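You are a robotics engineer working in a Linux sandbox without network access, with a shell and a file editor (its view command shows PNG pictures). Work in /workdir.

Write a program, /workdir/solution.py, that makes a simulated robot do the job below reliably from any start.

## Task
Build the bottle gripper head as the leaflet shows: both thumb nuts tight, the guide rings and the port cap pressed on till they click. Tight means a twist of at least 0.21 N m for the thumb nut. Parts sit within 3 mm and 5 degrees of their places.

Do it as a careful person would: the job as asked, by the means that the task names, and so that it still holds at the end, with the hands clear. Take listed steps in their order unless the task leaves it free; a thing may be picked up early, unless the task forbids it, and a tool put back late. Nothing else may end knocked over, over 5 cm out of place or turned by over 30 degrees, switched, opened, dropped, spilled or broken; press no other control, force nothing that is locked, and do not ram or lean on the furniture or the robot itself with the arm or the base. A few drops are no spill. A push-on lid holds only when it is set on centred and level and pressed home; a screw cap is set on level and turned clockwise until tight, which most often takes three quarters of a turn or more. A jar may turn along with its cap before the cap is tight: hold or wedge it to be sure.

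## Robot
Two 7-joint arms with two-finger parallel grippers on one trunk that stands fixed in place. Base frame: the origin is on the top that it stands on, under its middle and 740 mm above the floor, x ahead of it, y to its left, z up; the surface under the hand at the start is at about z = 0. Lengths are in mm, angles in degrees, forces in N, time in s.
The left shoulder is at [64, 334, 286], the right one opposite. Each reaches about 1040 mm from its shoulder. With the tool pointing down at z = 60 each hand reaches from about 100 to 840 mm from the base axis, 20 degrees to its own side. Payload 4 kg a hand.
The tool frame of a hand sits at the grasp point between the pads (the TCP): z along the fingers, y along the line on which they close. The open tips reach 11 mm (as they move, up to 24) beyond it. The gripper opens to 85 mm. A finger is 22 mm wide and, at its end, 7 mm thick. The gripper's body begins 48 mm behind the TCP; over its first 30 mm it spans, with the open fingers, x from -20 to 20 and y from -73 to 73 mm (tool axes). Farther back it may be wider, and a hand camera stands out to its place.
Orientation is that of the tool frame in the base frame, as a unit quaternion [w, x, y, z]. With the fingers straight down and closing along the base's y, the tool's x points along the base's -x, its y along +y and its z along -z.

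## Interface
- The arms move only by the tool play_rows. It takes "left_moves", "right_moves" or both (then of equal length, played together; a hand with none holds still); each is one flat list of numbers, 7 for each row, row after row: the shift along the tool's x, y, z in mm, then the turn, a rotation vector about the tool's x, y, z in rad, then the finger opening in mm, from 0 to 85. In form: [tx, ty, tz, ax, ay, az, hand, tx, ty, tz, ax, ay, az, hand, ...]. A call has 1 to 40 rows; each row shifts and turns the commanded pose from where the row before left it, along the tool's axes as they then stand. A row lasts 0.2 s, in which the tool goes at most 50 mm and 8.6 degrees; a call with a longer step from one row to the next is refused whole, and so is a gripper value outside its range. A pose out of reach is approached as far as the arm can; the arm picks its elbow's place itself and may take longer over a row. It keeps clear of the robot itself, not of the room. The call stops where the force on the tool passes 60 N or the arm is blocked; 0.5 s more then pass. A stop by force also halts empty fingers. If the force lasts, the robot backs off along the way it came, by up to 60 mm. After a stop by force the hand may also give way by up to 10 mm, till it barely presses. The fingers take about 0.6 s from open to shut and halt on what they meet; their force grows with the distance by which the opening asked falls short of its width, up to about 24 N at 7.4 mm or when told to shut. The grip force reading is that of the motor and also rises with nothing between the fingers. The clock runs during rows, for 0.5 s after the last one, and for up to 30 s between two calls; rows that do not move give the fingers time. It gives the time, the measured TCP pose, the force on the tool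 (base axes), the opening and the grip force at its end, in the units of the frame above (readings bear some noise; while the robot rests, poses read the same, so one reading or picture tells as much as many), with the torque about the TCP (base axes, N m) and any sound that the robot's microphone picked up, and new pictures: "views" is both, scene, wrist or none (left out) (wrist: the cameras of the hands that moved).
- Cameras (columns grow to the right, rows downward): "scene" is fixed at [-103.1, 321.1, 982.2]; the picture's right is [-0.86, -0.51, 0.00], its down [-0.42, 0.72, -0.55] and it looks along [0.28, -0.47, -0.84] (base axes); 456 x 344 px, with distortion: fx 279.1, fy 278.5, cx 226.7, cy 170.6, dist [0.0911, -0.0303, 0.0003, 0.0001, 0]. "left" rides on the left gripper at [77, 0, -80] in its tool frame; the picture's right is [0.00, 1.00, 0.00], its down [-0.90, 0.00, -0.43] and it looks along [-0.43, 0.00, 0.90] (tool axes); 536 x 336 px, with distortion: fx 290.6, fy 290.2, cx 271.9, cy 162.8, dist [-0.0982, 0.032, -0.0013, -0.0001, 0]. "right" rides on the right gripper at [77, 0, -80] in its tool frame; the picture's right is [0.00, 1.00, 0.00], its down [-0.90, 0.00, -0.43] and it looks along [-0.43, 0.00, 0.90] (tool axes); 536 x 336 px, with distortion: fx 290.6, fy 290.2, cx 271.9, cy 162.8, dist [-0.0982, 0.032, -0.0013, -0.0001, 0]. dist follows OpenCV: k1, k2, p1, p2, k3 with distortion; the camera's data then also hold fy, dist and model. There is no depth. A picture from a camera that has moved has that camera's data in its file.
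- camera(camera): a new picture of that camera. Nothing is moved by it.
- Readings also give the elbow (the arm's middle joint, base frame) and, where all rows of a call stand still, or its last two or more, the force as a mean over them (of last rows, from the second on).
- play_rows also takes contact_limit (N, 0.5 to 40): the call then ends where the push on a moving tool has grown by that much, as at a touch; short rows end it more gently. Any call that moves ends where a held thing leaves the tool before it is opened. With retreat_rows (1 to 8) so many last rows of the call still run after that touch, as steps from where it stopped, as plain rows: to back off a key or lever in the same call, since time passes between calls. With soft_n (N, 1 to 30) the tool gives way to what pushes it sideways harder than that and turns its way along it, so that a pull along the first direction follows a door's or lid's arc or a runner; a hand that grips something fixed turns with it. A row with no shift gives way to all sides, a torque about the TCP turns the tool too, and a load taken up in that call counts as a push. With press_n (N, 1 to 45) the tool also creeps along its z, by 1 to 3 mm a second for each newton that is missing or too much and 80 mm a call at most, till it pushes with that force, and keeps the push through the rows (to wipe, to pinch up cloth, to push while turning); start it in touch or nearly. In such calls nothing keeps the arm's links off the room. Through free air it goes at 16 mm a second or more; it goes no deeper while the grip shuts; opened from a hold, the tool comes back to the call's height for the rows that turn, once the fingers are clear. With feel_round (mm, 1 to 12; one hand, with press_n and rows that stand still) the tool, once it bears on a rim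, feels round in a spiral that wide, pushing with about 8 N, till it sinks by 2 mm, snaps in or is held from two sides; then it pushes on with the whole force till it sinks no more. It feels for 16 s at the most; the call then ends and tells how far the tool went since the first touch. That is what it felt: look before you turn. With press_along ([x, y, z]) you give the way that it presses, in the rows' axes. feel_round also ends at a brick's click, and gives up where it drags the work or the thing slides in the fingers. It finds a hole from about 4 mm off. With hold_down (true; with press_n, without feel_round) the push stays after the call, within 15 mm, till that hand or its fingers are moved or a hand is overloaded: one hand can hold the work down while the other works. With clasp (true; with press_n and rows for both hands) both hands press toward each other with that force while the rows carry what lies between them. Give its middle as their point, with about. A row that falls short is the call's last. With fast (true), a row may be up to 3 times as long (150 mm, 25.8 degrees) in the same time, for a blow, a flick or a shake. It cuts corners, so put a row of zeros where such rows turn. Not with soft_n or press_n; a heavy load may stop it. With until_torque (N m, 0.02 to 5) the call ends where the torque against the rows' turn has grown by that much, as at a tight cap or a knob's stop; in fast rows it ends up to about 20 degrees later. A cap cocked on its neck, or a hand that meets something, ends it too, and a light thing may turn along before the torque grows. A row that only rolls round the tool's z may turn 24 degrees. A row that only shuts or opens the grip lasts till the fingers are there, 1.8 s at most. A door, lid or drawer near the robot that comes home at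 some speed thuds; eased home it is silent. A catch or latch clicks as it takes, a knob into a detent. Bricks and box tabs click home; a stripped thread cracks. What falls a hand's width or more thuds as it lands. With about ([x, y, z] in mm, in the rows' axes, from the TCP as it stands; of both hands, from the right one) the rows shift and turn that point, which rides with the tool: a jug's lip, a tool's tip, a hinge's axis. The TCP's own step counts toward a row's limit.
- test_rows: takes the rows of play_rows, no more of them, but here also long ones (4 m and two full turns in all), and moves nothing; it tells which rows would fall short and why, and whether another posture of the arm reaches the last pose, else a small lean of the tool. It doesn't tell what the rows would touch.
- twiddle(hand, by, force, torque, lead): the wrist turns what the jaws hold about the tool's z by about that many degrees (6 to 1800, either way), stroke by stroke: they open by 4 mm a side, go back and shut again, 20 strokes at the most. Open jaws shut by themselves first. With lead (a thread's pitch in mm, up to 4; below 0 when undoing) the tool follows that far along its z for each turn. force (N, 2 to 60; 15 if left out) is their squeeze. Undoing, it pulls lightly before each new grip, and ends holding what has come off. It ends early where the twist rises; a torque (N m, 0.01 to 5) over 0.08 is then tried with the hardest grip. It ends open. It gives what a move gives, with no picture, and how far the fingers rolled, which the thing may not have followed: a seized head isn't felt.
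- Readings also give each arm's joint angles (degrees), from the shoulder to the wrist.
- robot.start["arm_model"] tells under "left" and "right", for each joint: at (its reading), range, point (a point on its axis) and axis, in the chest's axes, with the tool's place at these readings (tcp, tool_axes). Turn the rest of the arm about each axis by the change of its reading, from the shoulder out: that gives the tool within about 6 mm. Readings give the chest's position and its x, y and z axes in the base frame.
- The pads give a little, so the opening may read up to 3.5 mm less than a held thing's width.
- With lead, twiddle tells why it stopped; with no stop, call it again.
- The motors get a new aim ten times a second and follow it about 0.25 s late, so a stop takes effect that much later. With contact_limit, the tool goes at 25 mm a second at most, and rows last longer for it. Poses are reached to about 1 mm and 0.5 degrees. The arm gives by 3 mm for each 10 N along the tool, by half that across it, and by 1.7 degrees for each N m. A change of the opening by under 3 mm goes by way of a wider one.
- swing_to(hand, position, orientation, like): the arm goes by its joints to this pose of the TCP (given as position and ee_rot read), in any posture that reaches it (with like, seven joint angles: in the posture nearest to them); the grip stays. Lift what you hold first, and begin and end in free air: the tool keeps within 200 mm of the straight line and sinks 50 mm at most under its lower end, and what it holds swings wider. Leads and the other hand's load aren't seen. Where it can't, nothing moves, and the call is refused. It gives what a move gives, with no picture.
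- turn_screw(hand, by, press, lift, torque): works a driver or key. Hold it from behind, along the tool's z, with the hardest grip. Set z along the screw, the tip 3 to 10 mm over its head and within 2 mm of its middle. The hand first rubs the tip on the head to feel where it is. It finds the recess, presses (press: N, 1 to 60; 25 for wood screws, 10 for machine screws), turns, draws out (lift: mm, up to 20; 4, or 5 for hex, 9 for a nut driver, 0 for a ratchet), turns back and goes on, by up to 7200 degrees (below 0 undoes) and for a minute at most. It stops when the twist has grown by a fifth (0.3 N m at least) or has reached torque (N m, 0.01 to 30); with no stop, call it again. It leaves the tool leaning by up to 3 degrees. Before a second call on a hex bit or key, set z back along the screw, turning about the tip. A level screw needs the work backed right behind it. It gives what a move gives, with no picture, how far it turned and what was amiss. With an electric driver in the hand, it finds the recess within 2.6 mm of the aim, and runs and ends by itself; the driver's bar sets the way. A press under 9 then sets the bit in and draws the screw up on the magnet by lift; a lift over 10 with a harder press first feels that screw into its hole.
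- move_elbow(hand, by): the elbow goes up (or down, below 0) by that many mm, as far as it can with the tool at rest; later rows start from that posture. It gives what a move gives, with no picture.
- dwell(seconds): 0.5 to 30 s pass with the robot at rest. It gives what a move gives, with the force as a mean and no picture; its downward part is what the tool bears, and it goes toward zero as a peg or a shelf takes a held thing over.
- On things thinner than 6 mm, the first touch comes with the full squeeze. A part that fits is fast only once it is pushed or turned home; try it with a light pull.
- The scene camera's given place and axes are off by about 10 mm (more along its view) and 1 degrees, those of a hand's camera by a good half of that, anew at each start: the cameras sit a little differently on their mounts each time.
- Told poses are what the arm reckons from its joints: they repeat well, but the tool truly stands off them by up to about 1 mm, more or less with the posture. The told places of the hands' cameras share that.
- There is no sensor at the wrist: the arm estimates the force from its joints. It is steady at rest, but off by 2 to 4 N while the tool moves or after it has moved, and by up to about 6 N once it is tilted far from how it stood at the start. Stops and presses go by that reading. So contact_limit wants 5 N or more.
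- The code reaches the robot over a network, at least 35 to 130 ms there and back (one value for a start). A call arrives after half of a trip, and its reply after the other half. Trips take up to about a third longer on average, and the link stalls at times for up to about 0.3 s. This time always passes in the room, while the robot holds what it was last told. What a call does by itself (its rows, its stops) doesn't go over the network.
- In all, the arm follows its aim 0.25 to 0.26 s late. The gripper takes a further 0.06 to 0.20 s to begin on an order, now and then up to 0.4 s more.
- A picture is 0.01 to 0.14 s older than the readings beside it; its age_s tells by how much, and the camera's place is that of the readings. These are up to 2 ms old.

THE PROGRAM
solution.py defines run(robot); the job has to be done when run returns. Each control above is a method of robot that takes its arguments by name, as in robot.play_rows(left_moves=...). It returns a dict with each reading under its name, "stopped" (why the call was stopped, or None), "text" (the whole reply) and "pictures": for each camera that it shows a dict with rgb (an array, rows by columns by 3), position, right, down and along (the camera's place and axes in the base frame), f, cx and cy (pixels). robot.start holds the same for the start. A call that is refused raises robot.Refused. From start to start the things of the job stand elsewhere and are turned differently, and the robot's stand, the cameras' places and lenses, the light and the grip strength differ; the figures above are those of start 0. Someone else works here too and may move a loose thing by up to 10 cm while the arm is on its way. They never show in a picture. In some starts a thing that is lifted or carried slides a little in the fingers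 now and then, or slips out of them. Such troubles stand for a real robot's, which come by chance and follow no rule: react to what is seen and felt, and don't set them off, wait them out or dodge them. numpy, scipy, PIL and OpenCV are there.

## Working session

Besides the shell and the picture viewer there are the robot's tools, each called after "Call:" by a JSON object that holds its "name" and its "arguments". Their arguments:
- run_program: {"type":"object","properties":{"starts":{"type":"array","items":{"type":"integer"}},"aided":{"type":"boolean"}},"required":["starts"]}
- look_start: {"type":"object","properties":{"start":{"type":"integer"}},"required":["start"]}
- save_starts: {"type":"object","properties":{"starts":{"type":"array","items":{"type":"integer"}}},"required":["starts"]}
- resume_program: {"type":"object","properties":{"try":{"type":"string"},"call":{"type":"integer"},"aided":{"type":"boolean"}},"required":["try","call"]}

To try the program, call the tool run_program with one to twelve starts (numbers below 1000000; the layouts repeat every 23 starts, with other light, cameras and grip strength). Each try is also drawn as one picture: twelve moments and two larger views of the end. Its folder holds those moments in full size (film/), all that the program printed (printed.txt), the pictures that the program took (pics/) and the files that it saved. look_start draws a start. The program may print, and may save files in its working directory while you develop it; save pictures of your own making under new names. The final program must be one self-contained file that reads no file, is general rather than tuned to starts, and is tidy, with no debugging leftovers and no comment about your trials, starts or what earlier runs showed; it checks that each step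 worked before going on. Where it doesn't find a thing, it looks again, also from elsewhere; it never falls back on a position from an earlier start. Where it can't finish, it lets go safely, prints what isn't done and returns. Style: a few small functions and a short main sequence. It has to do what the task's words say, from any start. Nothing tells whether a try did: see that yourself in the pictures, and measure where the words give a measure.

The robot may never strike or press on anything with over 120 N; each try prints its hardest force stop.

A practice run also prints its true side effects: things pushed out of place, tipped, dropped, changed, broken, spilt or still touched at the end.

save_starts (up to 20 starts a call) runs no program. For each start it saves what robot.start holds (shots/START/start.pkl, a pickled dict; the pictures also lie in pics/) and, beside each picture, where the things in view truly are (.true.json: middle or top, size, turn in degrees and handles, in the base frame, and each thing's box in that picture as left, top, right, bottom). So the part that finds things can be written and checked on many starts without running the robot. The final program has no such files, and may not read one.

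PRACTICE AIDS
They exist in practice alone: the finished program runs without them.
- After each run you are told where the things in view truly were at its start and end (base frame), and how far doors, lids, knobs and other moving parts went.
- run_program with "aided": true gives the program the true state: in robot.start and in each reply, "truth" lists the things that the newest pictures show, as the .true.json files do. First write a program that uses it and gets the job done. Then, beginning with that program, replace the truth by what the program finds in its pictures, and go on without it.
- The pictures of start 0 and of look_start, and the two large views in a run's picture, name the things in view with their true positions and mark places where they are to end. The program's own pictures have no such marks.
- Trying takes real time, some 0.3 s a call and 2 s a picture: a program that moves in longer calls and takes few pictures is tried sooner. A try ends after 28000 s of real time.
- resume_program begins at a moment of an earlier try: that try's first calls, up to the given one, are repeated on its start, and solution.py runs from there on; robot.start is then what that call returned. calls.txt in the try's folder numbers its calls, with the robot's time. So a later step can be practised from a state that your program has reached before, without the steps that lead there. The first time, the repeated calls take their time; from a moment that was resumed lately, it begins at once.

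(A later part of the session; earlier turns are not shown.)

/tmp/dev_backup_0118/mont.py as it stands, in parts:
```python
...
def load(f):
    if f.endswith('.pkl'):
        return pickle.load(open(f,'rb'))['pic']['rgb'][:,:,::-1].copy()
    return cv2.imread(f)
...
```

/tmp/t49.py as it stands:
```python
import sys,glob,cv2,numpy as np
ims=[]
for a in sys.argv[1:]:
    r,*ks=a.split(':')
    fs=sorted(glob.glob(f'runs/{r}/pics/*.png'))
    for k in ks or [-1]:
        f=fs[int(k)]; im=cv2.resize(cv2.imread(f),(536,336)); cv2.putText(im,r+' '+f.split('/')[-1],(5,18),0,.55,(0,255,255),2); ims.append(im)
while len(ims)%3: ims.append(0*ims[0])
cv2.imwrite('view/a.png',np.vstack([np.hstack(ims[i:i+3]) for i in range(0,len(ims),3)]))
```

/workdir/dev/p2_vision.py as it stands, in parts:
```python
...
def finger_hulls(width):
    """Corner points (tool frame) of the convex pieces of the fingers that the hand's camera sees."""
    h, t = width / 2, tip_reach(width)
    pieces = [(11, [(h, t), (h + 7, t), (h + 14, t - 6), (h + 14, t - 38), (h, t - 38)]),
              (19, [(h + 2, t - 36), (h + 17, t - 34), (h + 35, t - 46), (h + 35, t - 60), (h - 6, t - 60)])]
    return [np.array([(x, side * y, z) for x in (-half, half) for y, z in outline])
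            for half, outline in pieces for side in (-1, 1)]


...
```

```bash
cd /workdir; ls runs/050_start140/pics | tr '\n' ' ' | cut -c1-2500; echo; head -c 600 runs/050_start140/calls.txt; grep camera runs/050_start140/calls.txt | tr '\n' ';' | sed 's/ s camera//g'
```

```text
000_left.json 000_left.png 000_right.json 000_right.png 000_scene.json 000_scene.png 008_left.json 008_left.png 010_left.json 010_left.png 013_left.json 013_left.png 015_left.json 015_left.png 017_left.json 017_left.png 020_left.json 020_left.png 022_left.json 022_left.png 024_left.json 024_left.png 027_right.json 027_right.png 029_right.json 029_right.png 031_right.json 031_right.png 034_right.json 034_right.png 036_right.json 036_right.png 038_right.json 038_right.png 041_right.json 041_right.png 043_right.json 043_right.png 049_left.json 049_left.png 056_left.json 056_left.png 065_left.json 065_left.png 068_left.json 068_left.png 076_left.json 076_left.png 084_left.json 084_left.png 091_right.json 091_right.png 098_right.json 098_right.png 105_right.json 105_right.png 109_right.json 109_right.png 116_right.json 116_right.png 123_right.json 123_right.png 127_right.json 127_right.png 133_right.json 133_right.png 141_right.json 141_right.png 144_right.json 144_right.png 151_right.json 151_right.png 159_right.json 159_right.png 164_left.json 164_left.png 170_left.json 170_left.png 192_right.json 192_right.png 198_right.json 198_right.png 206_right.json 206_right.png 209_right.json 209_right.png 297_right.json 297_right.png 303_right.json 303_right.png 307_right.json 307_right.png 309_right.json 309_right.png 311_right.json 311_right.png 313_right.json 313_right.png 317_right.json 317_right.png 323_right.json 323_right.png 326_right.json 326_right.png 328_right.json 328_right.png 330_right.json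 330_right.png 332_right.json 332_right.png 335_right.json 335_right.png 337_right.json 337_right.png 340_right.json 340_right.png 347_right.json 347_right.png 350_right.json 350_right.png 352_right.json 352_right.png 354_right.json 354_right.png 356_right.json 356_right.png 360_right.json 360_right.png 373_right.json 373_right.png 385_right.json 385_right.png 390_right.json 390_right.png 395_right.json 395_right.png 397_right.json 397_right.png 399_right.json 399_right.png 401_right.json 401_right.png 404_right.json 404_right.png 410_right.json 410_right.png 418_right.json 418_right.png 421_right.json 421_right.png 508_right.json 508_right.png 514_right.json 514_right.png 521_right.json 521_right.png 524_right.json 524_right.png 531_right.json 531_right.png 538_right.json 538_right.png 543_left.json 543_left.png 555_left.json 555_left.png 561_left.json 561_left.png 568_left.json 568_left.png 573_right.json 573_right.png 580_right.json 580_right.png 587_right.json 587_

1 0.9 s play_rows
2 2.1 s play_rows
3 12.1 s swing_to
4 19.8 s swing_to
5 20.5 s play_rows
6 20.5 s camera
7 22.7 s play_rows
8 22.8 s camera
9 25.7 s play_rows
10 25.8 s camera
11 27.7 s play_rows
12 27.8 s camera
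13 30.3 s play_rows
14 30.4 s camera
15 34.2 s play_rows
16 34.2 s camera
17 36.3 s play_rows
18 36.4 s camera
19 38.9 s play_rows
20 39.0 s camera
21 43.4 s play_rows
22 43.4 s camera
23 45.2 s play_rows
24 45.2 s camera
25 47.3 s play_rows
26 47.4 s camera
27 51.1 s play_rows
28 51.2 s camera
29 53.7 s play_rows
30 53.8 s camera
31 55.7 s play_rows
32 55.8 s camera
33 58.7 s play_6 20.5;8 22.8;10 25.8;12 27.8;14 30.4;16 34.2;18 36.4;20 39.0;22 43.4;24 45.2;26 47.4;28 51.2;30 53.8;32 55.8;34 58.8;36 61.1;40 99.5;46 109.5;53 117.5;56 122.6;62 131.7;69 139.0;74 158.2;80 170.2;87 177.5;90 184.3;96 194.4;103 201.2;106 207.1;112 216.8;119 223.6;122 228.0;128 238.6;135 245.8;139 261.1;145 270.0;164 316.0;170 326.4;177 333.0;180 338.7;260 547.0;265 553.9;269 559.2;271 561.2;273 564.5;275 569.3;278 592.9;284 604.9;287 609.4;289 612.6;291 615.5;293 617.7;295 624.2;297 628.4;300 652.8;306 662.4;309 666.5;311 671.4;313 675.2;315 678.0;318 704.5;330 764.5;342 793.7;347 800.3;351 808.7;353 812.0;355 817.6;357 820.0;360 831.2;366 844.0;373 850.8;376 857.3;459 1084.0;465 1094.7;472 1103.1;475 1108.7;481 1119.4;488 1127.8;492 1172.9;504 1196.2;510 1205.8;517 1214.5;522 1230.0;528 1240.7;535 1247.7;538 1253.2;544 1264.5;551 1271.6;555 1287.4;561 1296.9;568 1304.2;574 1349.7;587 1381.4;593 1391.1;601 1401.1;604 1408.7;
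```

View /workdir/runs/050_start140/film.png

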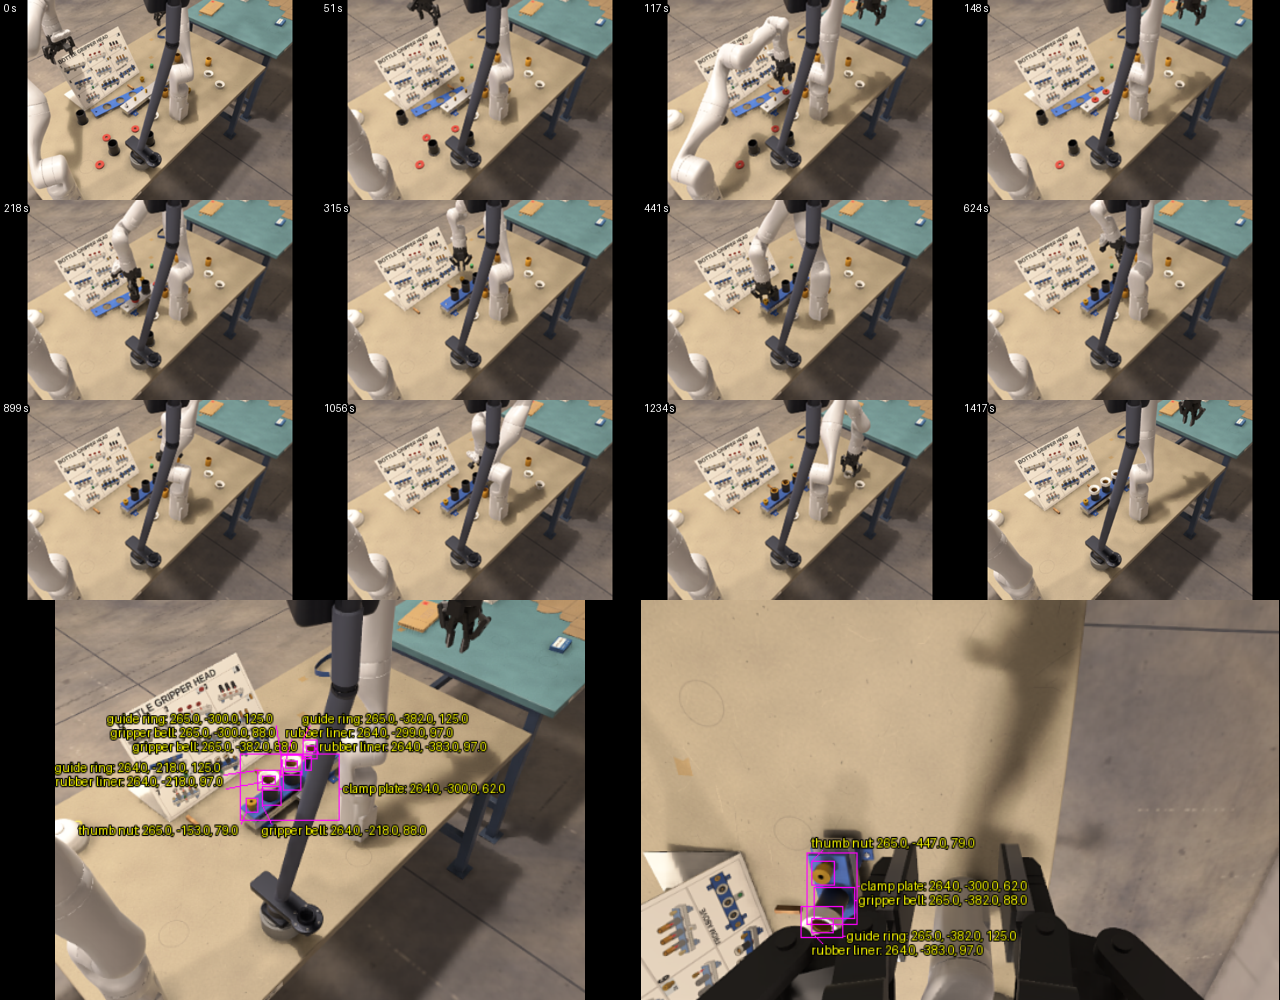

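```bash
cd /workdir; cat > /tmp/t50.py <<'EOF'
import sys,glob,cv2,numpy as np,json
r=sys.argv[1]; lo,hi=int(sys.argv[2]),int(sys.argv[3]); ims=[]
for f in sorted(glob.glob(f'runs/{r}/pics/*.png')):
    n=int(f.split('/')[-1][:3])
    if lo<=n<=hi:
        j=json.load(open(f[:-3]+'json')); im=cv2.resize(cv2.imread(f),(320,200)); cv2.putText(im,'%d %s'%(n,np.round(j.get('position',[0])).astype(int)),(3,14),0,.45,(0,255,255),1); ims.append(im)
while len(ims)%5: ims.append(0*ims[0])
cv2.imwrite('view/a.png',np.vstack([np.hstack(ims[i:i+5]) for i in range(0,len(ims),5)]))
EOF
python3 /tmp/t50.py 050_start140 297 421; cat runs/050_start140/pics/307_right.json | head -c 1500; sed -n 260,376p runs/050_start140/calls.txt | tr '\n' ';' | sed 's/ s play_rows//g; s/ s camera/ CAM/g'
```

```text
{"position": [295.9, -475.1, 426.5], "right": [-0.6425, -0.7663, -0.0021], "down": [-0.7387, 0.6187, 0.2676], "along": [-0.2037, 0.1735, -0.9635], "f": 290.6, "cx": 271.9, "cy": 162.8, "fy": 290.2, "dist": [-0.0982, 0.032, -0.0013, -0.0001, 0], "model": "radial", "age_s": 0.082}260 547.0 CAM;261 549.1;262 551.1;263 552.6;264 553.8;265 553.9 CAM;266 554.7;267 557.0;268 559.1;269 559.2 CAM;270 561.2;271 561.2 CAM;272 564.4;273 564.5 CAM;274 569.3;275 569.3 CAM;276 590.3;277 592.8;278 592.9 CAM;279 596.2;280 598.1;281 599.5;282 600.7;283 604.9;284 604.9 CAM;285 607.5;286 609.3;287 609.4 CAM;288 612.6;289 612.6 CAM;290 615.4;291 615.5 CAM;292 617.7;293 617.7 CAM;294 624.1;295 624.2 CAM;296 628.3;297 628.4 CAM;298 650.8;299 652.8;300 652.8 CAM;301 656.7;302 658.7;303 660.0;304 661.2;305 662.3;306 662.4 CAM;307 664.7;308 666.5;309 666.5 CAM;310 671.3;311 671.4 CAM;312 675.2;313 675.2 CAM;314 678.0;315 678.0 CAM;316 700.9;317 704.4;318 704.5 CAM;319 708.7;320 710.7;321 712.3;322 713.5;323 719.7;324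 722.8;325 723.9;326 725.7;327 726.8;328 763.3;329 764.5;330 764.5 CAM;331 767.3;332 769.2;333 770.8;334 771.9;335 777.3;336 780.4;337 781.5;338 783.3;339 784.5;340 790.7;341 793.7;342 793.7 CAM;343 795.8;344 797.7;345 799.1;346 800.3;347 800.3 CAM;348 801.1;349 806.9;350 808.6;351 808.7 CAM;352 811.9;353 812.0 CAM;354 817.5;355 817.6 CAM;356 819.9;357 820.0 CAM;358 829.2;359 831.2;360 831.2 CAM;361 833.3;362 835.2;363 836.8;364 837.9;365 843.9;366 844.0 CAM;367 845.2;368 845.9;369 846.7;370 848.1;371 849.6;372 850.8;373 850.8 CAM;374 855.6;375 857.3;376 857.3 CAM;
```

View /workdir/view/a.png

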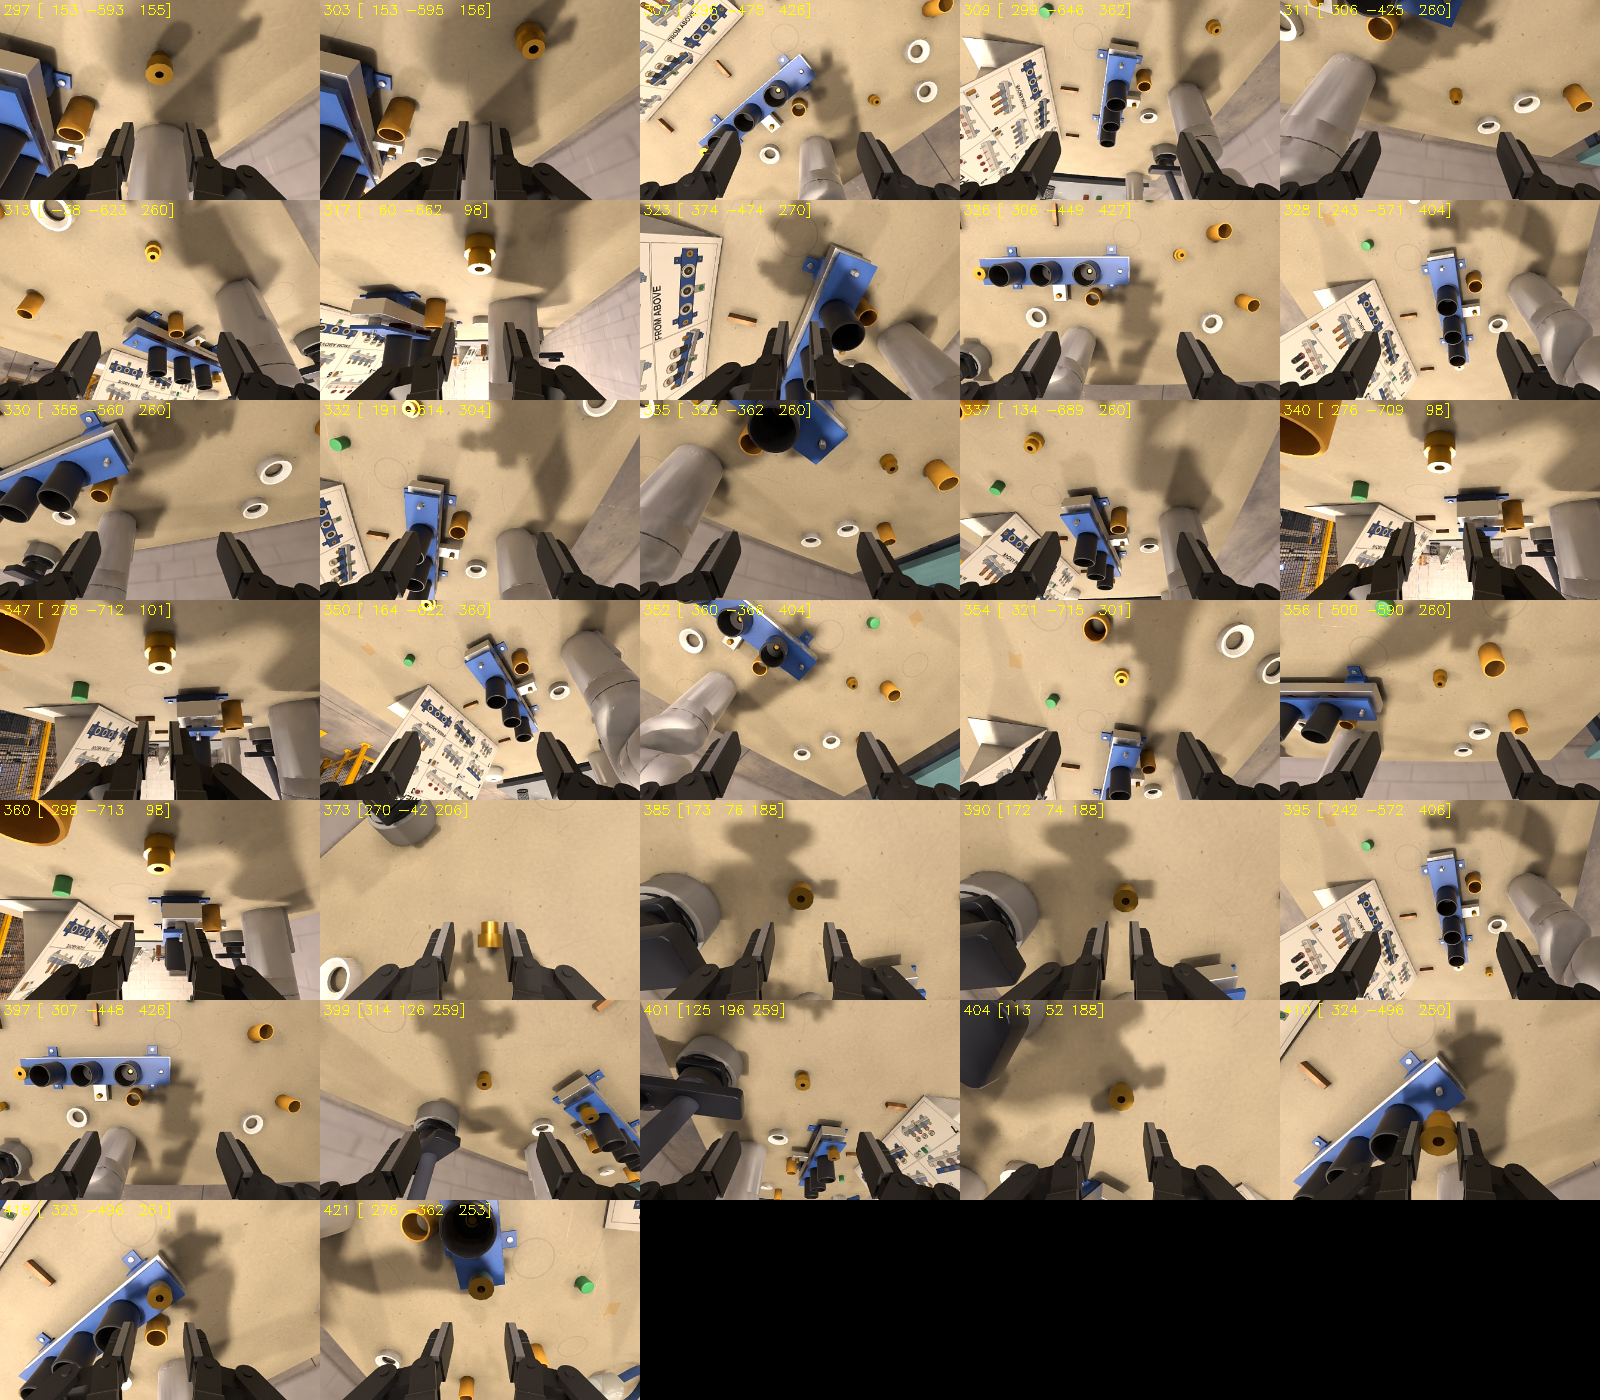

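```bash
cd /workdir; python3 /tmp/t49.py 050_start143:-1:-4:-6; cmp solution.py dev/old/final049.py && echo unchanged
```

```text
unchanged
```

View /workdir/view/a.png

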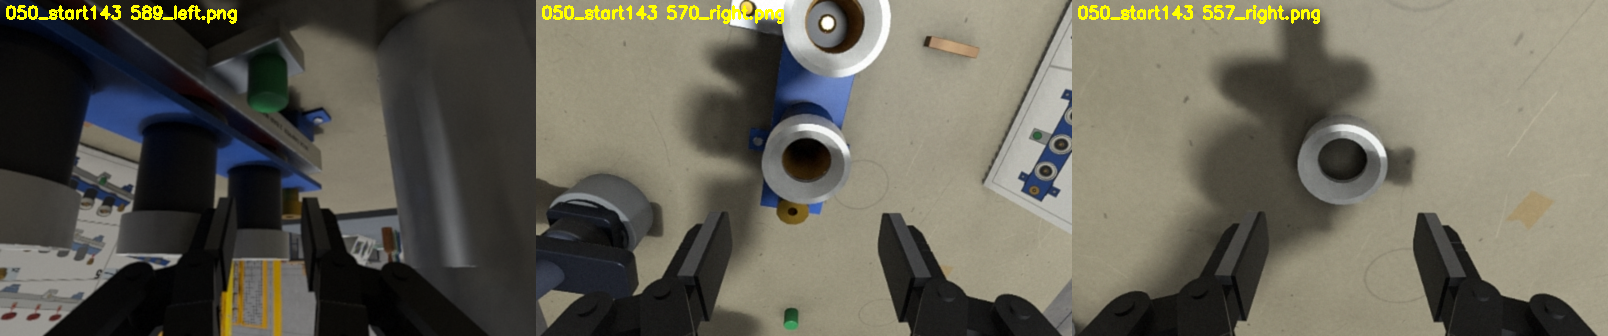

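Call:
{"name": "run_program", "arguments": {"starts": [162,163,164,165,166,167,168,169,170,171,172,173]}}

```text
start 162: the program ran to its end; ended at 982 s after 461 calls; force stops 0; side effects: none; picture: runs/051_start162/film.png
truly, at the start (base frame, mm): buffer ring middle [11.0, 143.0, 4.0], turned -76.0 degrees; gripper bell middle [175.0, 398.0, 35.0], turned -120.0 degrees; rubber liner middle [351.0, -102.0, 26.0], turned 60.0 degrees; buffer ring middle [168.0, 255.0, 4.0], turned 65.0 degrees; gripper bell middle [265.0, 418.0, 35.0], turned 95.0 degrees; rubber liner middle [456.0, -261.0, 26.0], turned 157.0 degrees; buffer ring middle [310.0, 569.0, 4.0], turned 140.0 degrees; rubber liner middle [213.0, -193.0, 26.0], turned -65.0 degrees; clamp plate middle [344.0, 159.0, 17.0], turned -89.0 degrees; guide ring middle [20.0, -157.0, 10.0], turned 68.0 degrees; guide ring middle [323.0, -181.0, 10.0], turned 71.0 degrees; guide ring middle [343.0, -439.0, 10.0], turned 4.0 degrees; thumb nut middle [93.0, -50.0, 14.0], turned -88.0 degrees; thumb nut middle [113.0, -131.0, 14.0], turned -74.0 degrees; port cap middle [410.0, -155.0, 12.0], turned 101.0 degrees; leaflet middle [526.0, 128.0, 133.0], turned -98.0 degrees
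truly, at the end (base frame, mm): gripper bell middle [215.0, -33.0, 88.0], turned 160.0 degrees; rubber liner middle [215.0, 132.0, 97.0], turned 69.0 degrees; gripper bell middle [214.0, 50.0, 88.0], turned 35.0 degrees; rubber liner middle [215.0, -34.0, 97.0], turned 156.0 degrees; gripper bell middle [215.0, 132.0, 88.0], turned 157.0 degrees; rubber liner middle [214.0, 49.0, 97.0], turned -63.0 degrees; clamp plate middle [215.0, 50.0, 62.0], turned -90.0 degrees; guide ring middle [215.0, 132.0, 125.0], turned 57.0 degrees; guide ring middle [214.0, 50.0, 125.0], turned 71.0 degrees; guide ring middle [215.0, -33.0, 125.0], turned 74.0 degrees; thumb nut middle [215.0, 197.0, 79.0], turned -118.0 degrees; thumb nut middle [215.0, -97.0, 79.0], turned -135.0 degrees; port cap middle [153.0, 50.0, 47.0], turned 101.0 degrees

start 163: the program ran to its end; ended at 1121 s after 495 calls; force stops 0; side effects: none; picture: runs/051_start163/film.png
truly, at the start (base frame, mm): buffer ring middle [216.0, 30.0, 4.0], turned 50.0 degrees; gripper bell middle [42.0, -97.0, 35.0], turned -102.0 degrees; rubber liner middle [180.0, -772.0, 26.0], turned -39.0 degrees; buffer ring middle [122.0, 144.0, 4.0], turned -20.0 degrees; gripper bell middle [130.0, 53.0, 35.0], turned -70.0 degrees; rubber liner middle [197.0, -382.0, 26.0], turned -91.0 degrees; buffer ring middle [150.0, -104.0, 4.0], turned -27.0 degrees; gripper bell middle [389.0, 44.0, 35.0], turned 84.0 degrees; rubber liner middle [351.0, -672.0, 26.0], turned -35.0 degrees; clamp plate middle [350.0, -179.0, 11.0], turned -100.0 degrees; guide ring middle [136.0, -224.0, 10.0], turned 142.0 degrees; guide ring middle [15.0, -659.0, 10.0], turned -3.0 degrees; guide ring middle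 [119.0, -692.0, 10.0], turned 170.0 degrees; thumb nut middle [381.0, -381.0, 14.0], turned -10.0 degrees; thumb nut middle [118.0, -495.0, 14.0], turned -122.0 degrees; port cap middle [428.0, -512.0, 12.0], turned -141.0 degrees
truly, at the end (base frame, mm): gripper bell middle [265.0, -383.0, 88.0], turned 176.0 degrees; rubber liner middle [266.0, -301.0, 97.0], turned 61.0 degrees; gripper bell middle [265.0, -218.0, 88.0], turned -70.0 degrees; rubber liner middle [265.0, -383.0, 97.0], turned -161.0 degrees; gripper bell middle [265.0, -300.0, 88.0], turned 83.0 degrees; rubber liner middle [266.0, -217.0, 97.0], turned -25.0 degrees; clamp plate middle [266.0, -301.0, 62.0], turned -90.0 degrees; guide ring middle [265.0, -383.0, 125.0], turned 143.0 degrees; guide ring middle [265.0, -218.0, 125.0], turned 107.0 degrees; guide ring middle [265.0, -300.0, 125.0], turned -111.0 degrees; thumb nut middle [265.0, -153.0, 79.0], turned 72.0 degrees; thumb nut middle [265.0, -447.0, 79.0], turned -123.0 degrees; port cap middle [203.0, -300.0, 47.0], turned -61.0 degrees

start 164: the program ran to its end; ended at 932 s after 446 calls; force stops 0; side effects: none; picture: runs/051_start164/film.png
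truly, at the start (base frame, mm): gripper bell middle [172.0, -55.0, 35.0], turned -14.0 degrees; rubber liner middle [18.0, -476.0, 26.0], turned -127.0 degrees; buffer ring middle [179.0, 398.0, 4.0], turned 176.0 degrees; gripper bell middle [209.0, 157.0, 35.0], turned -178.0 degrees; rubber liner middle [378.0, -212.0, 26.0], turned -90.0 degrees; buffer ring middle [323.0, -39.0, 4.0], turned 70.0 degrees; gripper bell middle [64.0, 115.0, 35.0], turned 53.0 degrees; rubber liner middle [373.0, -494.0, 26.0], turned 148.0 degrees; clamp plate middle [404.0, 22.0, 17.0], turned -91.0 degrees; guide ring middle [117.0, -239.0, 10.0], turned -169.0 degrees; guide ring middle [217.0, -579.0, 10.0], turned -96.0 degrees; guide ring middle [257.0, -305.0, 10.0], turned -104.0 degrees; thumb nut middle [192.0, -419.0, 14.0], turned 143.0 degrees; thumb nut middle [304.0, -471.0, 14.0], turned -156.0 degrees; port cap middle [416.0, -347.0, 12.0], turned 169.0 degrees; leaflet middle [555.0, -15.0, 133.0], turned -88.0 degrees
truly, at the end (base frame, mm): gripper bell middle [265.0, -182.0, 88.0], turned -25.0 degrees; rubber liner middle [265.0, -182.0, 97.0], turned -28.0 degrees; gripper bell middle [264.0, -18.0, 88.0], turned -178.0 degrees; rubber liner middle [264.0, -100.0, 97.0], turned -91.0 degrees; gripper bell middle [264.0, -100.0, 88.0], turned 53.0 degrees; rubber liner middle [264.0, -18.0, 97.0], turned -131.0 degrees; clamp plate middle [264.0, -99.0, 62.0], turned -90.0 degrees; guide ring middle [265.0, -182.0, 125.0], turned 131.0 degrees; guide ring middle [264.0, -100.0, 125.0], turned -66.0 degrees; guide ring middle [264.0, -18.0, 125.0], turned -104.0 degrees; thumb nut middle [265.0, -247.0, 79.0], turned 117.0 degrees; thumb nut middle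 [265.0, 47.0, 79.0], turned -89.0 degrees; port cap middle [203.0, -100.0, 47.0], turned -151.0 degrees

start 165: the program ran to its end; ended at 1094 s after 515 calls; force stops 0; side effects: none; picture: runs/051_start165/film.png
truly, at the start (base frame, mm): buffer ring middle [329.0, 718.0, 4.0], turned -7.0 degrees; gripper bell middle [68.0, 530.0, 35.0], turned 123.0 degrees; rubber liner middle [311.0, -107.0, 26.0], turned 52.0 degrees; buffer ring middle [16.0, 621.0, 4.0], turned -129.0 degrees; gripper bell middle [390.0, 517.0, 35.0], turned -100.0 degrees; rubber liner middle [434.0, -14.0, 26.0], turned 48.0 degrees; buffer ring middle [210.0, 480.0, 4.0], turned 64.0 degrees; gripper bell middle [463.0, 621.0, 35.0], turned -25.0 degrees; rubber liner middle [365.0, -314.0, 26.0], turned 41.0 degrees; clamp plate middle [352.0, 285.0, 15.0], turned -102.0 degrees; guide ring middle [429.0, -205.0, 10.0], turned 178.0 degrees; guide ring middle [150.0, 83.0, 10.0], turned 134.0 degrees; thumb nut middle [372.0, 84.0, 14.0], turned 117.0 degrees; thumb nut middle [135.0, 209.0, 14.0], turned 166.0 degrees; port cap middle [236.0, -99.0, 12.0], turned 87.0 degrees; leaflet middle [592.0, 226.0, 133.0], turned -93.0 degrees
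truly, at the end (base frame, mm): gripper bell middle [265.0, 117.0, 88.0], turned 19.0 degrees; rubber liner middle [264.0, 283.0, 97.0], turned 51.0 degrees; gripper bell middle [265.0, 200.0, 88.0], turned -130.0 degrees; rubber liner middle [266.0, 200.0, 97.0], turned 78.0 degrees; gripper bell middle [265.0, 283.0, 88.0], turned -24.0 degrees; rubber liner middle [265.0, 118.0, 97.0], turned 43.0 degrees; clamp plate middle [265.0, 200.0, 62.0], turned 90.0 degrees; guide ring middle [265.0, 200.0, 125.0], turned 177.0 degrees; guide ring middle [265.0, 283.0, 125.0], turned 134.0 degrees; guide ring middle [265.0, 117.0, 125.0], turned 109.0 degrees; thumb nut middle [265.0, 347.0, 79.0], turned 135.0 degrees; thumb nut middle [265.0, 53.0, 79.0], turned -154.0 degrees

start 166: the program ran to its end; ended at 1020 s after 485 calls; force stops 0; side effects: none; picture: runs/051_start166/film.png
truly, at the start (base frame, mm): buffer ring middle [214.0, 464.0, 4.0], turned -81.0 degrees; gripper bell middle [-5.0, 426.0, 35.0], turned -56.0 degrees; rubber liner middle [323.0, -119.0, 26.0], turned 161.0 degrees; buffer ring middle [302.0, 603.0, 4.0], turned -7.0 degrees; gripper bell middle [380.0, 592.0, 35.0], turned -172.0 degrees; rubber liner middle [56.0, -193.0, 26.0], turned 42.0 degrees; gripper bell middle [290.0, 769.0, 35.0], turned -156.0 degrees; rubber liner middle [216.0, -86.0, 26.0], turned -28.0 degrees; clamp plate middle [340.0, 380.0, 17.0], turned -90.0 degrees; guide ring middle [353.0, 99.0, 10.0], turned 8.0 degrees; guide ring middle [263.0, -238.0, 10.0], turned -170.0 degrees; guide ring middle [41.0, 183.0, 10.0], turned -49.0 degrees; thumb nut middle [297.0, 1.0, 14.0], turned 160.0 degrees; thumb nut middle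 [45.0, -106.0, 14.0], turned 38.0 degrees; port cap middle [251.0, -151.0, 12.0], turned -16.0 degrees; leaflet middle [536.0, 328.0, 133.0], turned -90.0 degrees
truly, at the end (base frame, mm): gripper bell middle [215.0, 168.0, 88.0], turned 154.0 degrees; rubber liner middle [214.0, 333.0, 97.0], turned -159.0 degrees; buffer ring middle [215.0, 332.0, 49.0], turned -5.0 degrees; gripper bell middle [215.0, 250.0, 88.0], turned 148.0 degrees; rubber liner middle [216.0, 167.0, 97.0], turned -9.0 degrees; buffer ring middle [216.0, 250.0, 49.0], turned -69.0 degrees; gripper bell middle [215.0, 332.0, 88.0], turned 157.0 degrees; rubber liner middle [215.0, 250.0, 97.0], turned 15.0 degrees; clamp plate middle [215.0, 250.0, 62.0], turned -90.0 degrees; guide ring middle [215.0, 250.0, 125.0], turned 9.0 degrees; guide ring middle [215.0, 168.0, 125.0], turned -159.0 degrees; guide ring middle [215.0, 332.0, 125.0], turned -158.0 degrees; thumb nut middle [215.0, 397.0, 79.0], turned 174.0 degrees; thumb nut middle [215.0, 103.0, 79.0], turned -5.0 degrees; port cap middle [153.0, 250.0, 47.0], turned -126.0 degrees

start 167: the program ran to its end; ended at 1159 s after 527 calls; force stops 0; side effects: none; picture: runs/051_start167/film.png
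truly, at the start (base frame, mm): buffer ring middle [90.0, 171.0, 4.0], turned 27.0 degrees; gripper bell middle [270.0, -9.0, 35.0], turned 73.0 degrees; rubber liner middle [160.0, -427.0, 26.0], turned 118.0 degrees; buffer ring middle [374.0, 185.0, 4.0], turned 0.0 degrees; gripper bell middle [331.0, 100.0, 35.0], turned 112.0 degrees; rubber liner middle [274.0, -798.0, 26.0], turned 80.0 degrees; buffer ring middle [178.0, 21.0, 4.0], turned -85.0 degrees; gripper bell middle [221.0, 93.0, 35.0], turned -88.0 degrees; rubber liner middle [430.0, -623.0, 26.0], turned 41.0 degrees; clamp plate middle [418.0, -160.0, 16.0], turned -94.0 degrees; guide ring middle [193.0, -535.0, 10.0], turned -174.0 degrees; guide ring middle [40.0, -652.0, 10.0], turned 57.0 degrees; guide ring middle [234.0, -682.0, 10.0], turned 177.0 degrees; thumb nut middle [230.0, -600.0, 14.0], turned 133.0 degrees; thumb nut middle [400.0, -493.0, 14.0], turned -19.0 degrees; port cap middle [320.0, -335.0, 12.0], turned 124.0 degrees
truly, at the end (base frame, mm): gripper bell middle [265.0, -218.0, 88.0], turned 53.0 degrees; rubber liner middle [266.0, -383.0, 97.0], turned 129.0 degrees; gripper bell middle [265.0, -300.0, 88.0], turned 81.0 degrees; rubber liner middle [265.0, -299.0, 97.0], turned -171.0 degrees; gripper bell middle [265.0, -383.0, 88.0], turned -119.0 degrees; rubber liner middle [265.0, -217.0, 97.0], turned 53.0 degrees; clamp plate middle [265.0, -300.0, 62.0], turned -90.0 degrees; guide ring middle [265.0, -383.0, 125.0], turned -154.0 degrees; guide ring middle [265.0, -218.0, 125.0], turned 158.0 degrees; guide ring middle [265.0, -300.0, 125.0], turned -143.0 degrees; thumb nut middle [265.0, -447.0, 79.0], turned 87.0 degrees; thumb nut middle [265.0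, -153.0, 79.0], turned 65.0 degrees; port cap middle [203.0, -300.0, 47.0], turned 154.0 degrees; miniature bottle middle [220.0, 837.0, 69.0], turned -90.0 degrees; miniature bottle middle [220.0, 913.0, 69.0], turned -90.0 degrees
Trouble: a clamp plate slipped out of the fingers.

start 168: the program ran to its end; ended at 1158 s after 528 calls; force stops 0; side effects: none; picture: runs/051_start168/film.png
truly, at the start (base frame, mm): buffer ring middle [569.0, 132.0, 4.0], turned 122.0 degrees; gripper bell middle [294.0, 138.0, 35.0], turned -6.0 degrees; rubber liner middle [412.0, 150.0, 26.0], turned -58.0 degrees; buffer ring middle [722.0, 15.0, 4.0], turned 44.0 degrees; gripper bell middle [608.0, 274.0, 35.0], turned -87.0 degrees; rubber liner middle [222.0, 191.0, 26.0], turned 96.0 degrees; buffer ring middle [883.0, 22.0, 4.0], turned -140.0 degrees; gripper bell middle [757.0, 99.0, 35.0], turned 96.0 degrees; clamp plate middle [443.0, -102.0, 15.0], turned 179.0 degrees; guide ring middle [190.0, 83.0, 10.0], turned 13.0 degrees; guide ring middle [306.0, 268.0, 10.0], turned 18.0 degrees; guide ring middle [123.0, 255.0, 10.0], turned -180.0 degrees; thumb nut middle [406.0, -10.0, 14.0], turned -1.0 degrees; thumb nut middle [178.0, -135.0, 14.0], turned 123.0 degrees; port cap middle [97.0, -129.0, 12.0], turned 4.0 degrees; leaflet middle [468.0, -297.0, 133.0], turned 179.0 degrees
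truly, at the end (base frame, mm): gripper bell middle [400.0, 35.0, 88.0], turned -16.0 degrees; rubber liner middle [399.0, 34.0, 97.0], turned -62.0 degrees; gripper bell middle [483.0, 35.0, 88.0], turned -116.0 degrees; rubber liner middle [483.0, 36.0, 97.0], turned 97.0 degrees; gripper bell middle [317.0, 35.0, 88.0], turned 96.0 degrees; rubber liner middle [317.0, 36.0, 97.0], turned 179.0 degrees; clamp plate middle [400.0, 34.0, 62.0], turned -180.0 degrees; guide ring middle [483.0, 35.0, 125.0], turned 14.0 degrees; guide ring middle [400.0, 35.0, 125.0], turned 18.0 degrees; guide ring middle [317.0, 35.0, 125.0], turned -165.0 degrees; thumb nut middle [547.0, 35.0, 79.0], turned 97.0 degrees; port cap middle [400.0, 97.0, 47.0], turned -56.0 degrees
Trouble: the fingers did not get a buffer ring.

start 169: the program ran to its end; ended at 1190 s after 541 calls; force stops 0; side effects: none; picture: runs/051_start169/film.png
truly, at the start (base frame, mm): buffer ring middle [211.0, 90.0, 4.0], turned 45.0 degrees; gripper bell middle [272.0, -273.0, 35.0], turned -72.0 degrees; rubber liner middle [594.0, 135.0, 26.0], turned -46.0 degrees; buffer ring middle [115.0, -62.0, 4.0], turned 66.0 degrees; gripper bell middle [-124.0, -169.0, 35.0], turned -144.0 degrees; rubber liner middle [872.0, 53.0, 26.0], turned -174.0 degrees; buffer ring middle [82.0, 42.0, 4.0], turned 13.0 degrees; rubber liner middle [662.0, 13.0, 26.0], turned -61.0 degrees; clamp plate middle [255.0, 85.0, 17.0], turned -9.0 degrees; guide ring middle [441.0, -284.0, 10.0], turned -144.0 degrees; guide ring middle [731.0, 110.0, 10.0], turned -82.0 degrees; guide ring middle [824.0, -24.0, 10.0], turned 115.0 degrees; thumb nut middle [678.0, -134.0, 14.0], turned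 166.0 degrees; thumb nut middle [381.0, -188.0, 14.0], turned 99.0 degrees; port cap middle [718.0, -42.0, 12.0], turned 165.0 degrees; leaflet middle [344.0, 290.0, 133.0], turned 0.0 degrees
truly, at the end (base frame, mm): gripper bell middle [317.0, -35.0, 88.0], turned -72.0 degrees; rubber liner middle [316.0, -34.0, 97.0], turned -46.0 degrees; gripper bell middle [400.0, -35.0, 88.0], turned -175.0 degrees; rubber liner middle [483.0, -34.0, 97.0], turned 171.0 degrees; gripper bell middle [482.0, -35.0, 88.0], turned -167.0 degrees; rubber liner middle [399.0, -36.0, 97.0], turned -62.0 degrees; clamp plate middle [400.0, -35.0, 62.0], turned 0.0 degrees; guide ring middle [317.0, -35.0, 125.0], turned -145.0 degrees; guide ring middle [400.0, -35.0, 125.0], turned -82.0 degrees; guide ring middle [482.0, -35.0, 125.0], turned 126.0 degrees; thumb nut middle [253.0, -35.0, 79.0], turned 145.0 degrees; thumb nut middle [547.0, -35.0, 79.0], turned 165.0 degrees; port cap middle [400.0, -97.0, 47.0], turned -145.0 degrees
Trouble: the fingers did not get a thumb nut.

start 170: the program ran to its end; ended at 1082 s after 519 calls; force stops 0; side effects: none; picture: runs/051_start170/film.png
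truly, at the start (base frame, mm): buffer ring middle [155.0, 134.0, 4.0], turned 0.0 degrees; gripper bell middle [355.0, 654.0, 35.0], turned -23.0 degrees; rubber liner middle [379.0, -50.0, 26.0], turned 30.0 degrees; buffer ring middle [196.0, 552.0, 4.0], turned -50.0 degrees; gripper bell middle [113.0, 686.0, 35.0], turned -3.0 degrees; rubber liner middle [304.0, -157.0, 26.0], turned -5.0 degrees; buffer ring middle [272.0, 475.0, 4.0], turned -115.0 degrees; gripper bell middle [167.0, 456.0, 35.0], turned 67.0 degrees; rubber liner middle [425.0, -256.0, 26.0], turned 43.0 degrees; clamp plate middle [374.0, 347.0, 17.0], turned -90.0 degrees; guide ring middle [200.0, 245.0, 10.0], turned 114.0 degrees; guide ring middle [167.0, -313.0, 10.0], turned 95.0 degrees; guide ring middle [44.0, -144.0, 10.0], turned 36.0 degrees; thumb nut middle [441.0, 59.0, 14.0], turned 151.0 degrees; thumb nut middle [269.0, -59.0, 14.0], turned -152.0 degrees; port cap middle [312.0, 192.0, 12.0], turned 160.0 degrees
truly, at the end (base frame, mm): gripper bell middle [265.0, 282.0, 88.0], turned -48.0 degrees; rubber liner middle [266.0, 283.0, 97.0], turned 28.0 degrees; gripper bell middle [265.0, 200.0, 88.0], turned -43.0 degrees; rubber liner middle [265.0, 118.0, 97.0], turned -5.0 degrees; gripper bell middle [265.0, 118.0, 88.0], turned -23.0 degrees; rubber liner middle [264.0, 200.0, 97.0], turned 91.0 degrees; clamp plate middle [265.0, 200.0, 62.0], turned 90.0 degrees; guide ring middle [265.0, 118.0, 125.0], turned 115.0 degrees; guide ring middle [265.0, 282.0, 125.0], turned 75.0 degrees; guide ring middle [265.0, 200.0, 125.0], turned 36.0 degrees; thumb nut middle [265.0, 347.0, 79.0], turned -175.0 degrees; thumb nut middle [265.0, 53.0, 79.0], turned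 -116.0 degrees; port cap middle [203.0, 200.0, 47.0], turned -21.0 degrees
Trouble: the fingers did not get a gripper bell.

start 171: the program ran to its end; ended at 949 s after 461 calls; force stops 0; side effects: none; picture: runs/051_start171/film.png
truly, at the start (base frame, mm): buffer ring middle [166.0, 329.0, 4.0], turned 172.0 degrees; gripper bell middle [138.0, 206.0, 35.0], turned 178.0 degrees; rubber liner middle [169.0, -393.0, 26.0], turned 94.0 degrees; buffer ring middle [129.0, 18.0, 4.0], turned -172.0 degrees; gripper bell middle [289.0, 143.0, 35.0], turned 94.0 degrees; rubber liner middle [190.0, -480.0, 26.0], turned -57.0 degrees; buffer ring middle [444.0, 267.0, 4.0], turned -3.0 degrees; gripper bell middle [321.0, 360.0, 35.0], turned -21.0 degrees; rubber liner middle [329.0, -296.0, 26.0], turned 87.0 degrees; clamp plate middle [390.0, 24.0, 17.0], turned -90.0 degrees; guide ring middle [135.0, -216.0, 10.0], turned 121.0 degrees; guide ring middle [318.0, -414.0, 10.0], turned 174.0 degrees; thumb nut middle [235.0, -303.0, 14.0], turned -65.0 degrees; thumb nut middle [201.0, -53.0, 14.0], turned -170.0 degrees; port cap middle [317.0, -47.0, 12.0], turned 114.0 degrees; leaflet middle [563.0, -190.0, 133.0], turned -83.0 degrees
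truly, at the end (base frame, mm): gripper bell middle [265.0, -183.0, 88.0], turned -152.0 degrees; rubber liner middle [264.0, -184.0, 97.0], turned 73.0 degrees; gripper bell middle [265.0, -100.0, 88.0], turned 94.0 degrees; rubber liner middle [265.0, -19.0, 97.0], turned 10.0 degrees; gripper bell middle [265.0, -18.0, 88.0], turned -21.0 degrees; rubber liner middle [265.0, -101.0, 97.0], turned 89.0 degrees; clamp plate middle [265.0, -100.0, 62.0], turned -90.0 degrees; guide ring middle [265.0, -100.0, 125.0], turned 121.0 degrees; guide ring middle [265.0, -183.0, 125.0], turned -146.0 degrees; guide ring middle [265.0, -18.0, 125.0], turned -91.0 degrees; thumb nut middle [265.0, 47.0, 79.0], turned -90.0 degrees; thumb nut middle [265.0, -247.0, 79.0], turned 115.0 degrees; port cap middle [203.0, -100.0, 47.0], turned -106.0 degrees

start 172: the program ran to its end; ended at 1027 s after 484 calls; force stops 0; side effects: none; picture: runs/051_start172/film.png
truly, at the start (base frame, mm): buffer ring middle [121.0, 186.0, 4.0], turned -5.0 degrees; rubber liner middle [132.0, 14.0, 26.0], turned -140.0 degrees; gripper bell middle [298.0, 414.0, 35.0], turned 19.0 degrees; rubber liner middle [322.0, -524.0, 26.0], turned 75.0 degrees; buffer ring middle [287.0, 327.0, 4.0], turned 148.0 degrees; gripper bell middle [156.0, 293.0, 35.0], turned -151.0 degrees; rubber liner middle [389.0, -421.0, 26.0], turned -34.0 degrees; clamp plate middle [308.0, 20.0, 12.0], turned -97.0 degrees; guide ring middle [320.0, -236.0, 10.0], turned -155.0 degrees; guide ring middle [67.0, -125.0, 10.0], turned 83.0 degrees; guide ring middle [145.0, -528.0, 10.0], turned 91.0 degrees; thumb nut middle [225.0, -336.0, 14.0], turned 141.0 degrees; thumb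 nut middle [404.0, -282.0, 14.0], turned 89.0 degrees; port cap middle [173.0, -302.0, 12.0], turned 149.0 degrees; leaflet middle [524.0, -15.0, 133.0], turned -88.0 degrees; safety goggles middle [530.0, -600.0, 37.0], turned -75.0 degrees
truly, at the end (base frame, mm): gripper bell middle [215.0, 33.0, 88.0], turned 50.0 degrees; rubber liner middle [214.0, -50.0, 97.0], turned -130.0 degrees; gripper bell middle [214.0, -50.0, 88.0], turned -1.0 degrees; gripper bell middle [215.0, -133.0, 88.0], turned -102.0 degrees; rubber liner middle [215.0, -132.0, 97.0], turned -24.0 degrees; clamp plate middle [215.0, -50.0, 62.0], turned -90.0 degrees; guide ring middle [214.0, -50.0, 125.0], turned -154.0 degrees; guide ring middle [215.0, 33.0, 125.0], turned 83.0 degrees; guide ring middle [215.0, -133.0, 125.0], turned -158.0 degrees; thumb nut middle [215.0, 97.0, 79.0], turned 121.0 degrees; thumb nut middle [215.0, -197.0, 79.0], turned 69.0 degrees; port cap middle [153.0, -50.0, 47.0], turned 19.0 degrees
Trouble: the fingers did not get a buffer ring.

start 173: the program ran to its end; ended at 992 s after 460 calls; force stops 0; side effects: none; picture: runs/051_start173/film.png
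truly, at the start (base frame, mm): buffer ring middle [296.0, 214.0, 4.0], turned 27.0 degrees; gripper bell middle [98.0, -142.0, 35.0], turned -31.0 degrees; rubber liner middle [9.0, -450.0, 26.0], turned -84.0 degrees; buffer ring middle [146.0, 35.0, 4.0], turned -13.0 degrees; gripper bell middle [184.0, 301.0, 35.0], turned 88.0 degrees; rubber liner middle [52.0, -234.0, 26.0], turned 156.0 degrees; buffer ring middle [432.0, 271.0, 4.0], turned -123.0 degrees; gripper bell middle [167.0, 410.0, 35.0], turned 65.0 degrees; rubber liner middle [450.0, -431.0, 26.0], turned -8.0 degrees; clamp plate middle [429.0, 1.0, 12.0], turned -94.0 degrees; guide ring middle [177.0, -431.0, 10.0], turned 124.0 degrees; guide ring middle [377.0, -351.0, 10.0], turned 21.0 degrees; guide ring middle [309.0, -469.0, 10.0], turned -9.0 degrees; thumb nut middle [435.0, -261.0, 14.0], turned -81.0 degrees; thumb nut middle [511.0, -432.0, 14.0], turned -150.0 degrees; port cap middle [172.0, -291.0, 12.0], turned -159.0 degrees
truly, at the end (base frame, mm): gripper bell middle [264.0, -18.0, 88.0], turned -31.0 degrees; gripper bell middle [265.0, -100.0, 88.0], turned 87.0 degrees; rubber liner middle [264.0, -182.0, 97.0], turned 156.0 degrees; gripper bell middle [264.0, -183.0, 88.0], turned 7.0 degrees; rubber liner middle [265.0, -100.0, 97.0], turned 49.0 degrees; clamp plate middle [264.0, -101.0, 62.0], turned -90.0 degrees; guide ring middle [264.0, -183.0, 125.0], turned -156.0 degrees; guide ring middle [265.0, -100.0, 125.0], turned 21.0 degrees; guide ring middle [264.0, -18.0, 125.0], turned 51.0 degrees; thumb nut middle [265.0, 47.0, 79.0], turned -104.0 degrees; thumb nut middle [265.0, -247.0, 79.0], turned -101.0 degrees; port cap middle [203.0, -100.0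, 47.0], turned 51.0 degrees
```

```bash
cd /workdir; python3 /tmp/t49.py 051_start165:-1:-2:-4 051_start168:-1:-4:-7 051_start172:-4:-7:-10 051_start173:-4:-7:-10; cat runs/049_*/printed.txt runs/051_*/printed.txt | sort | uniq -c; cmp solution.py dev/old/final049.py && echo unchanged; grep -n "open(\|pickle\|truth\|print(" solution.py
```

```text
      1 Trouble: a clamp plate slipped out of the fingers.
      1 Trouble: a gripper bell did not go on.
      1 Trouble: a gripper bell is no longer where it was seen.
      1 Trouble: a guide ring is no longer where it was seen.
      1 Trouble: a port cap cannot be fitted as it is held.
      1 Trouble: a rubber liner is no longer where it was seen.
      1 Trouble: a thumb nut is not the way up that it seemed.
      1 Trouble: a thumb nut slipped out of the fingers.
      3 Trouble: the fingers did not get a buffer ring.
      3 Trouble: the fingers did not get a gripper bell.
      1 Trouble: the fingers did not get a rubber liner.
      1 Trouble: the fingers did not get a thumb nut.
unchanged
1407:                print(f'Trouble: {trouble}.')
1441:        print(f'Stopped: {trouble}. Not done:', ', '.join(kind.name for kind, _ in steps))
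```

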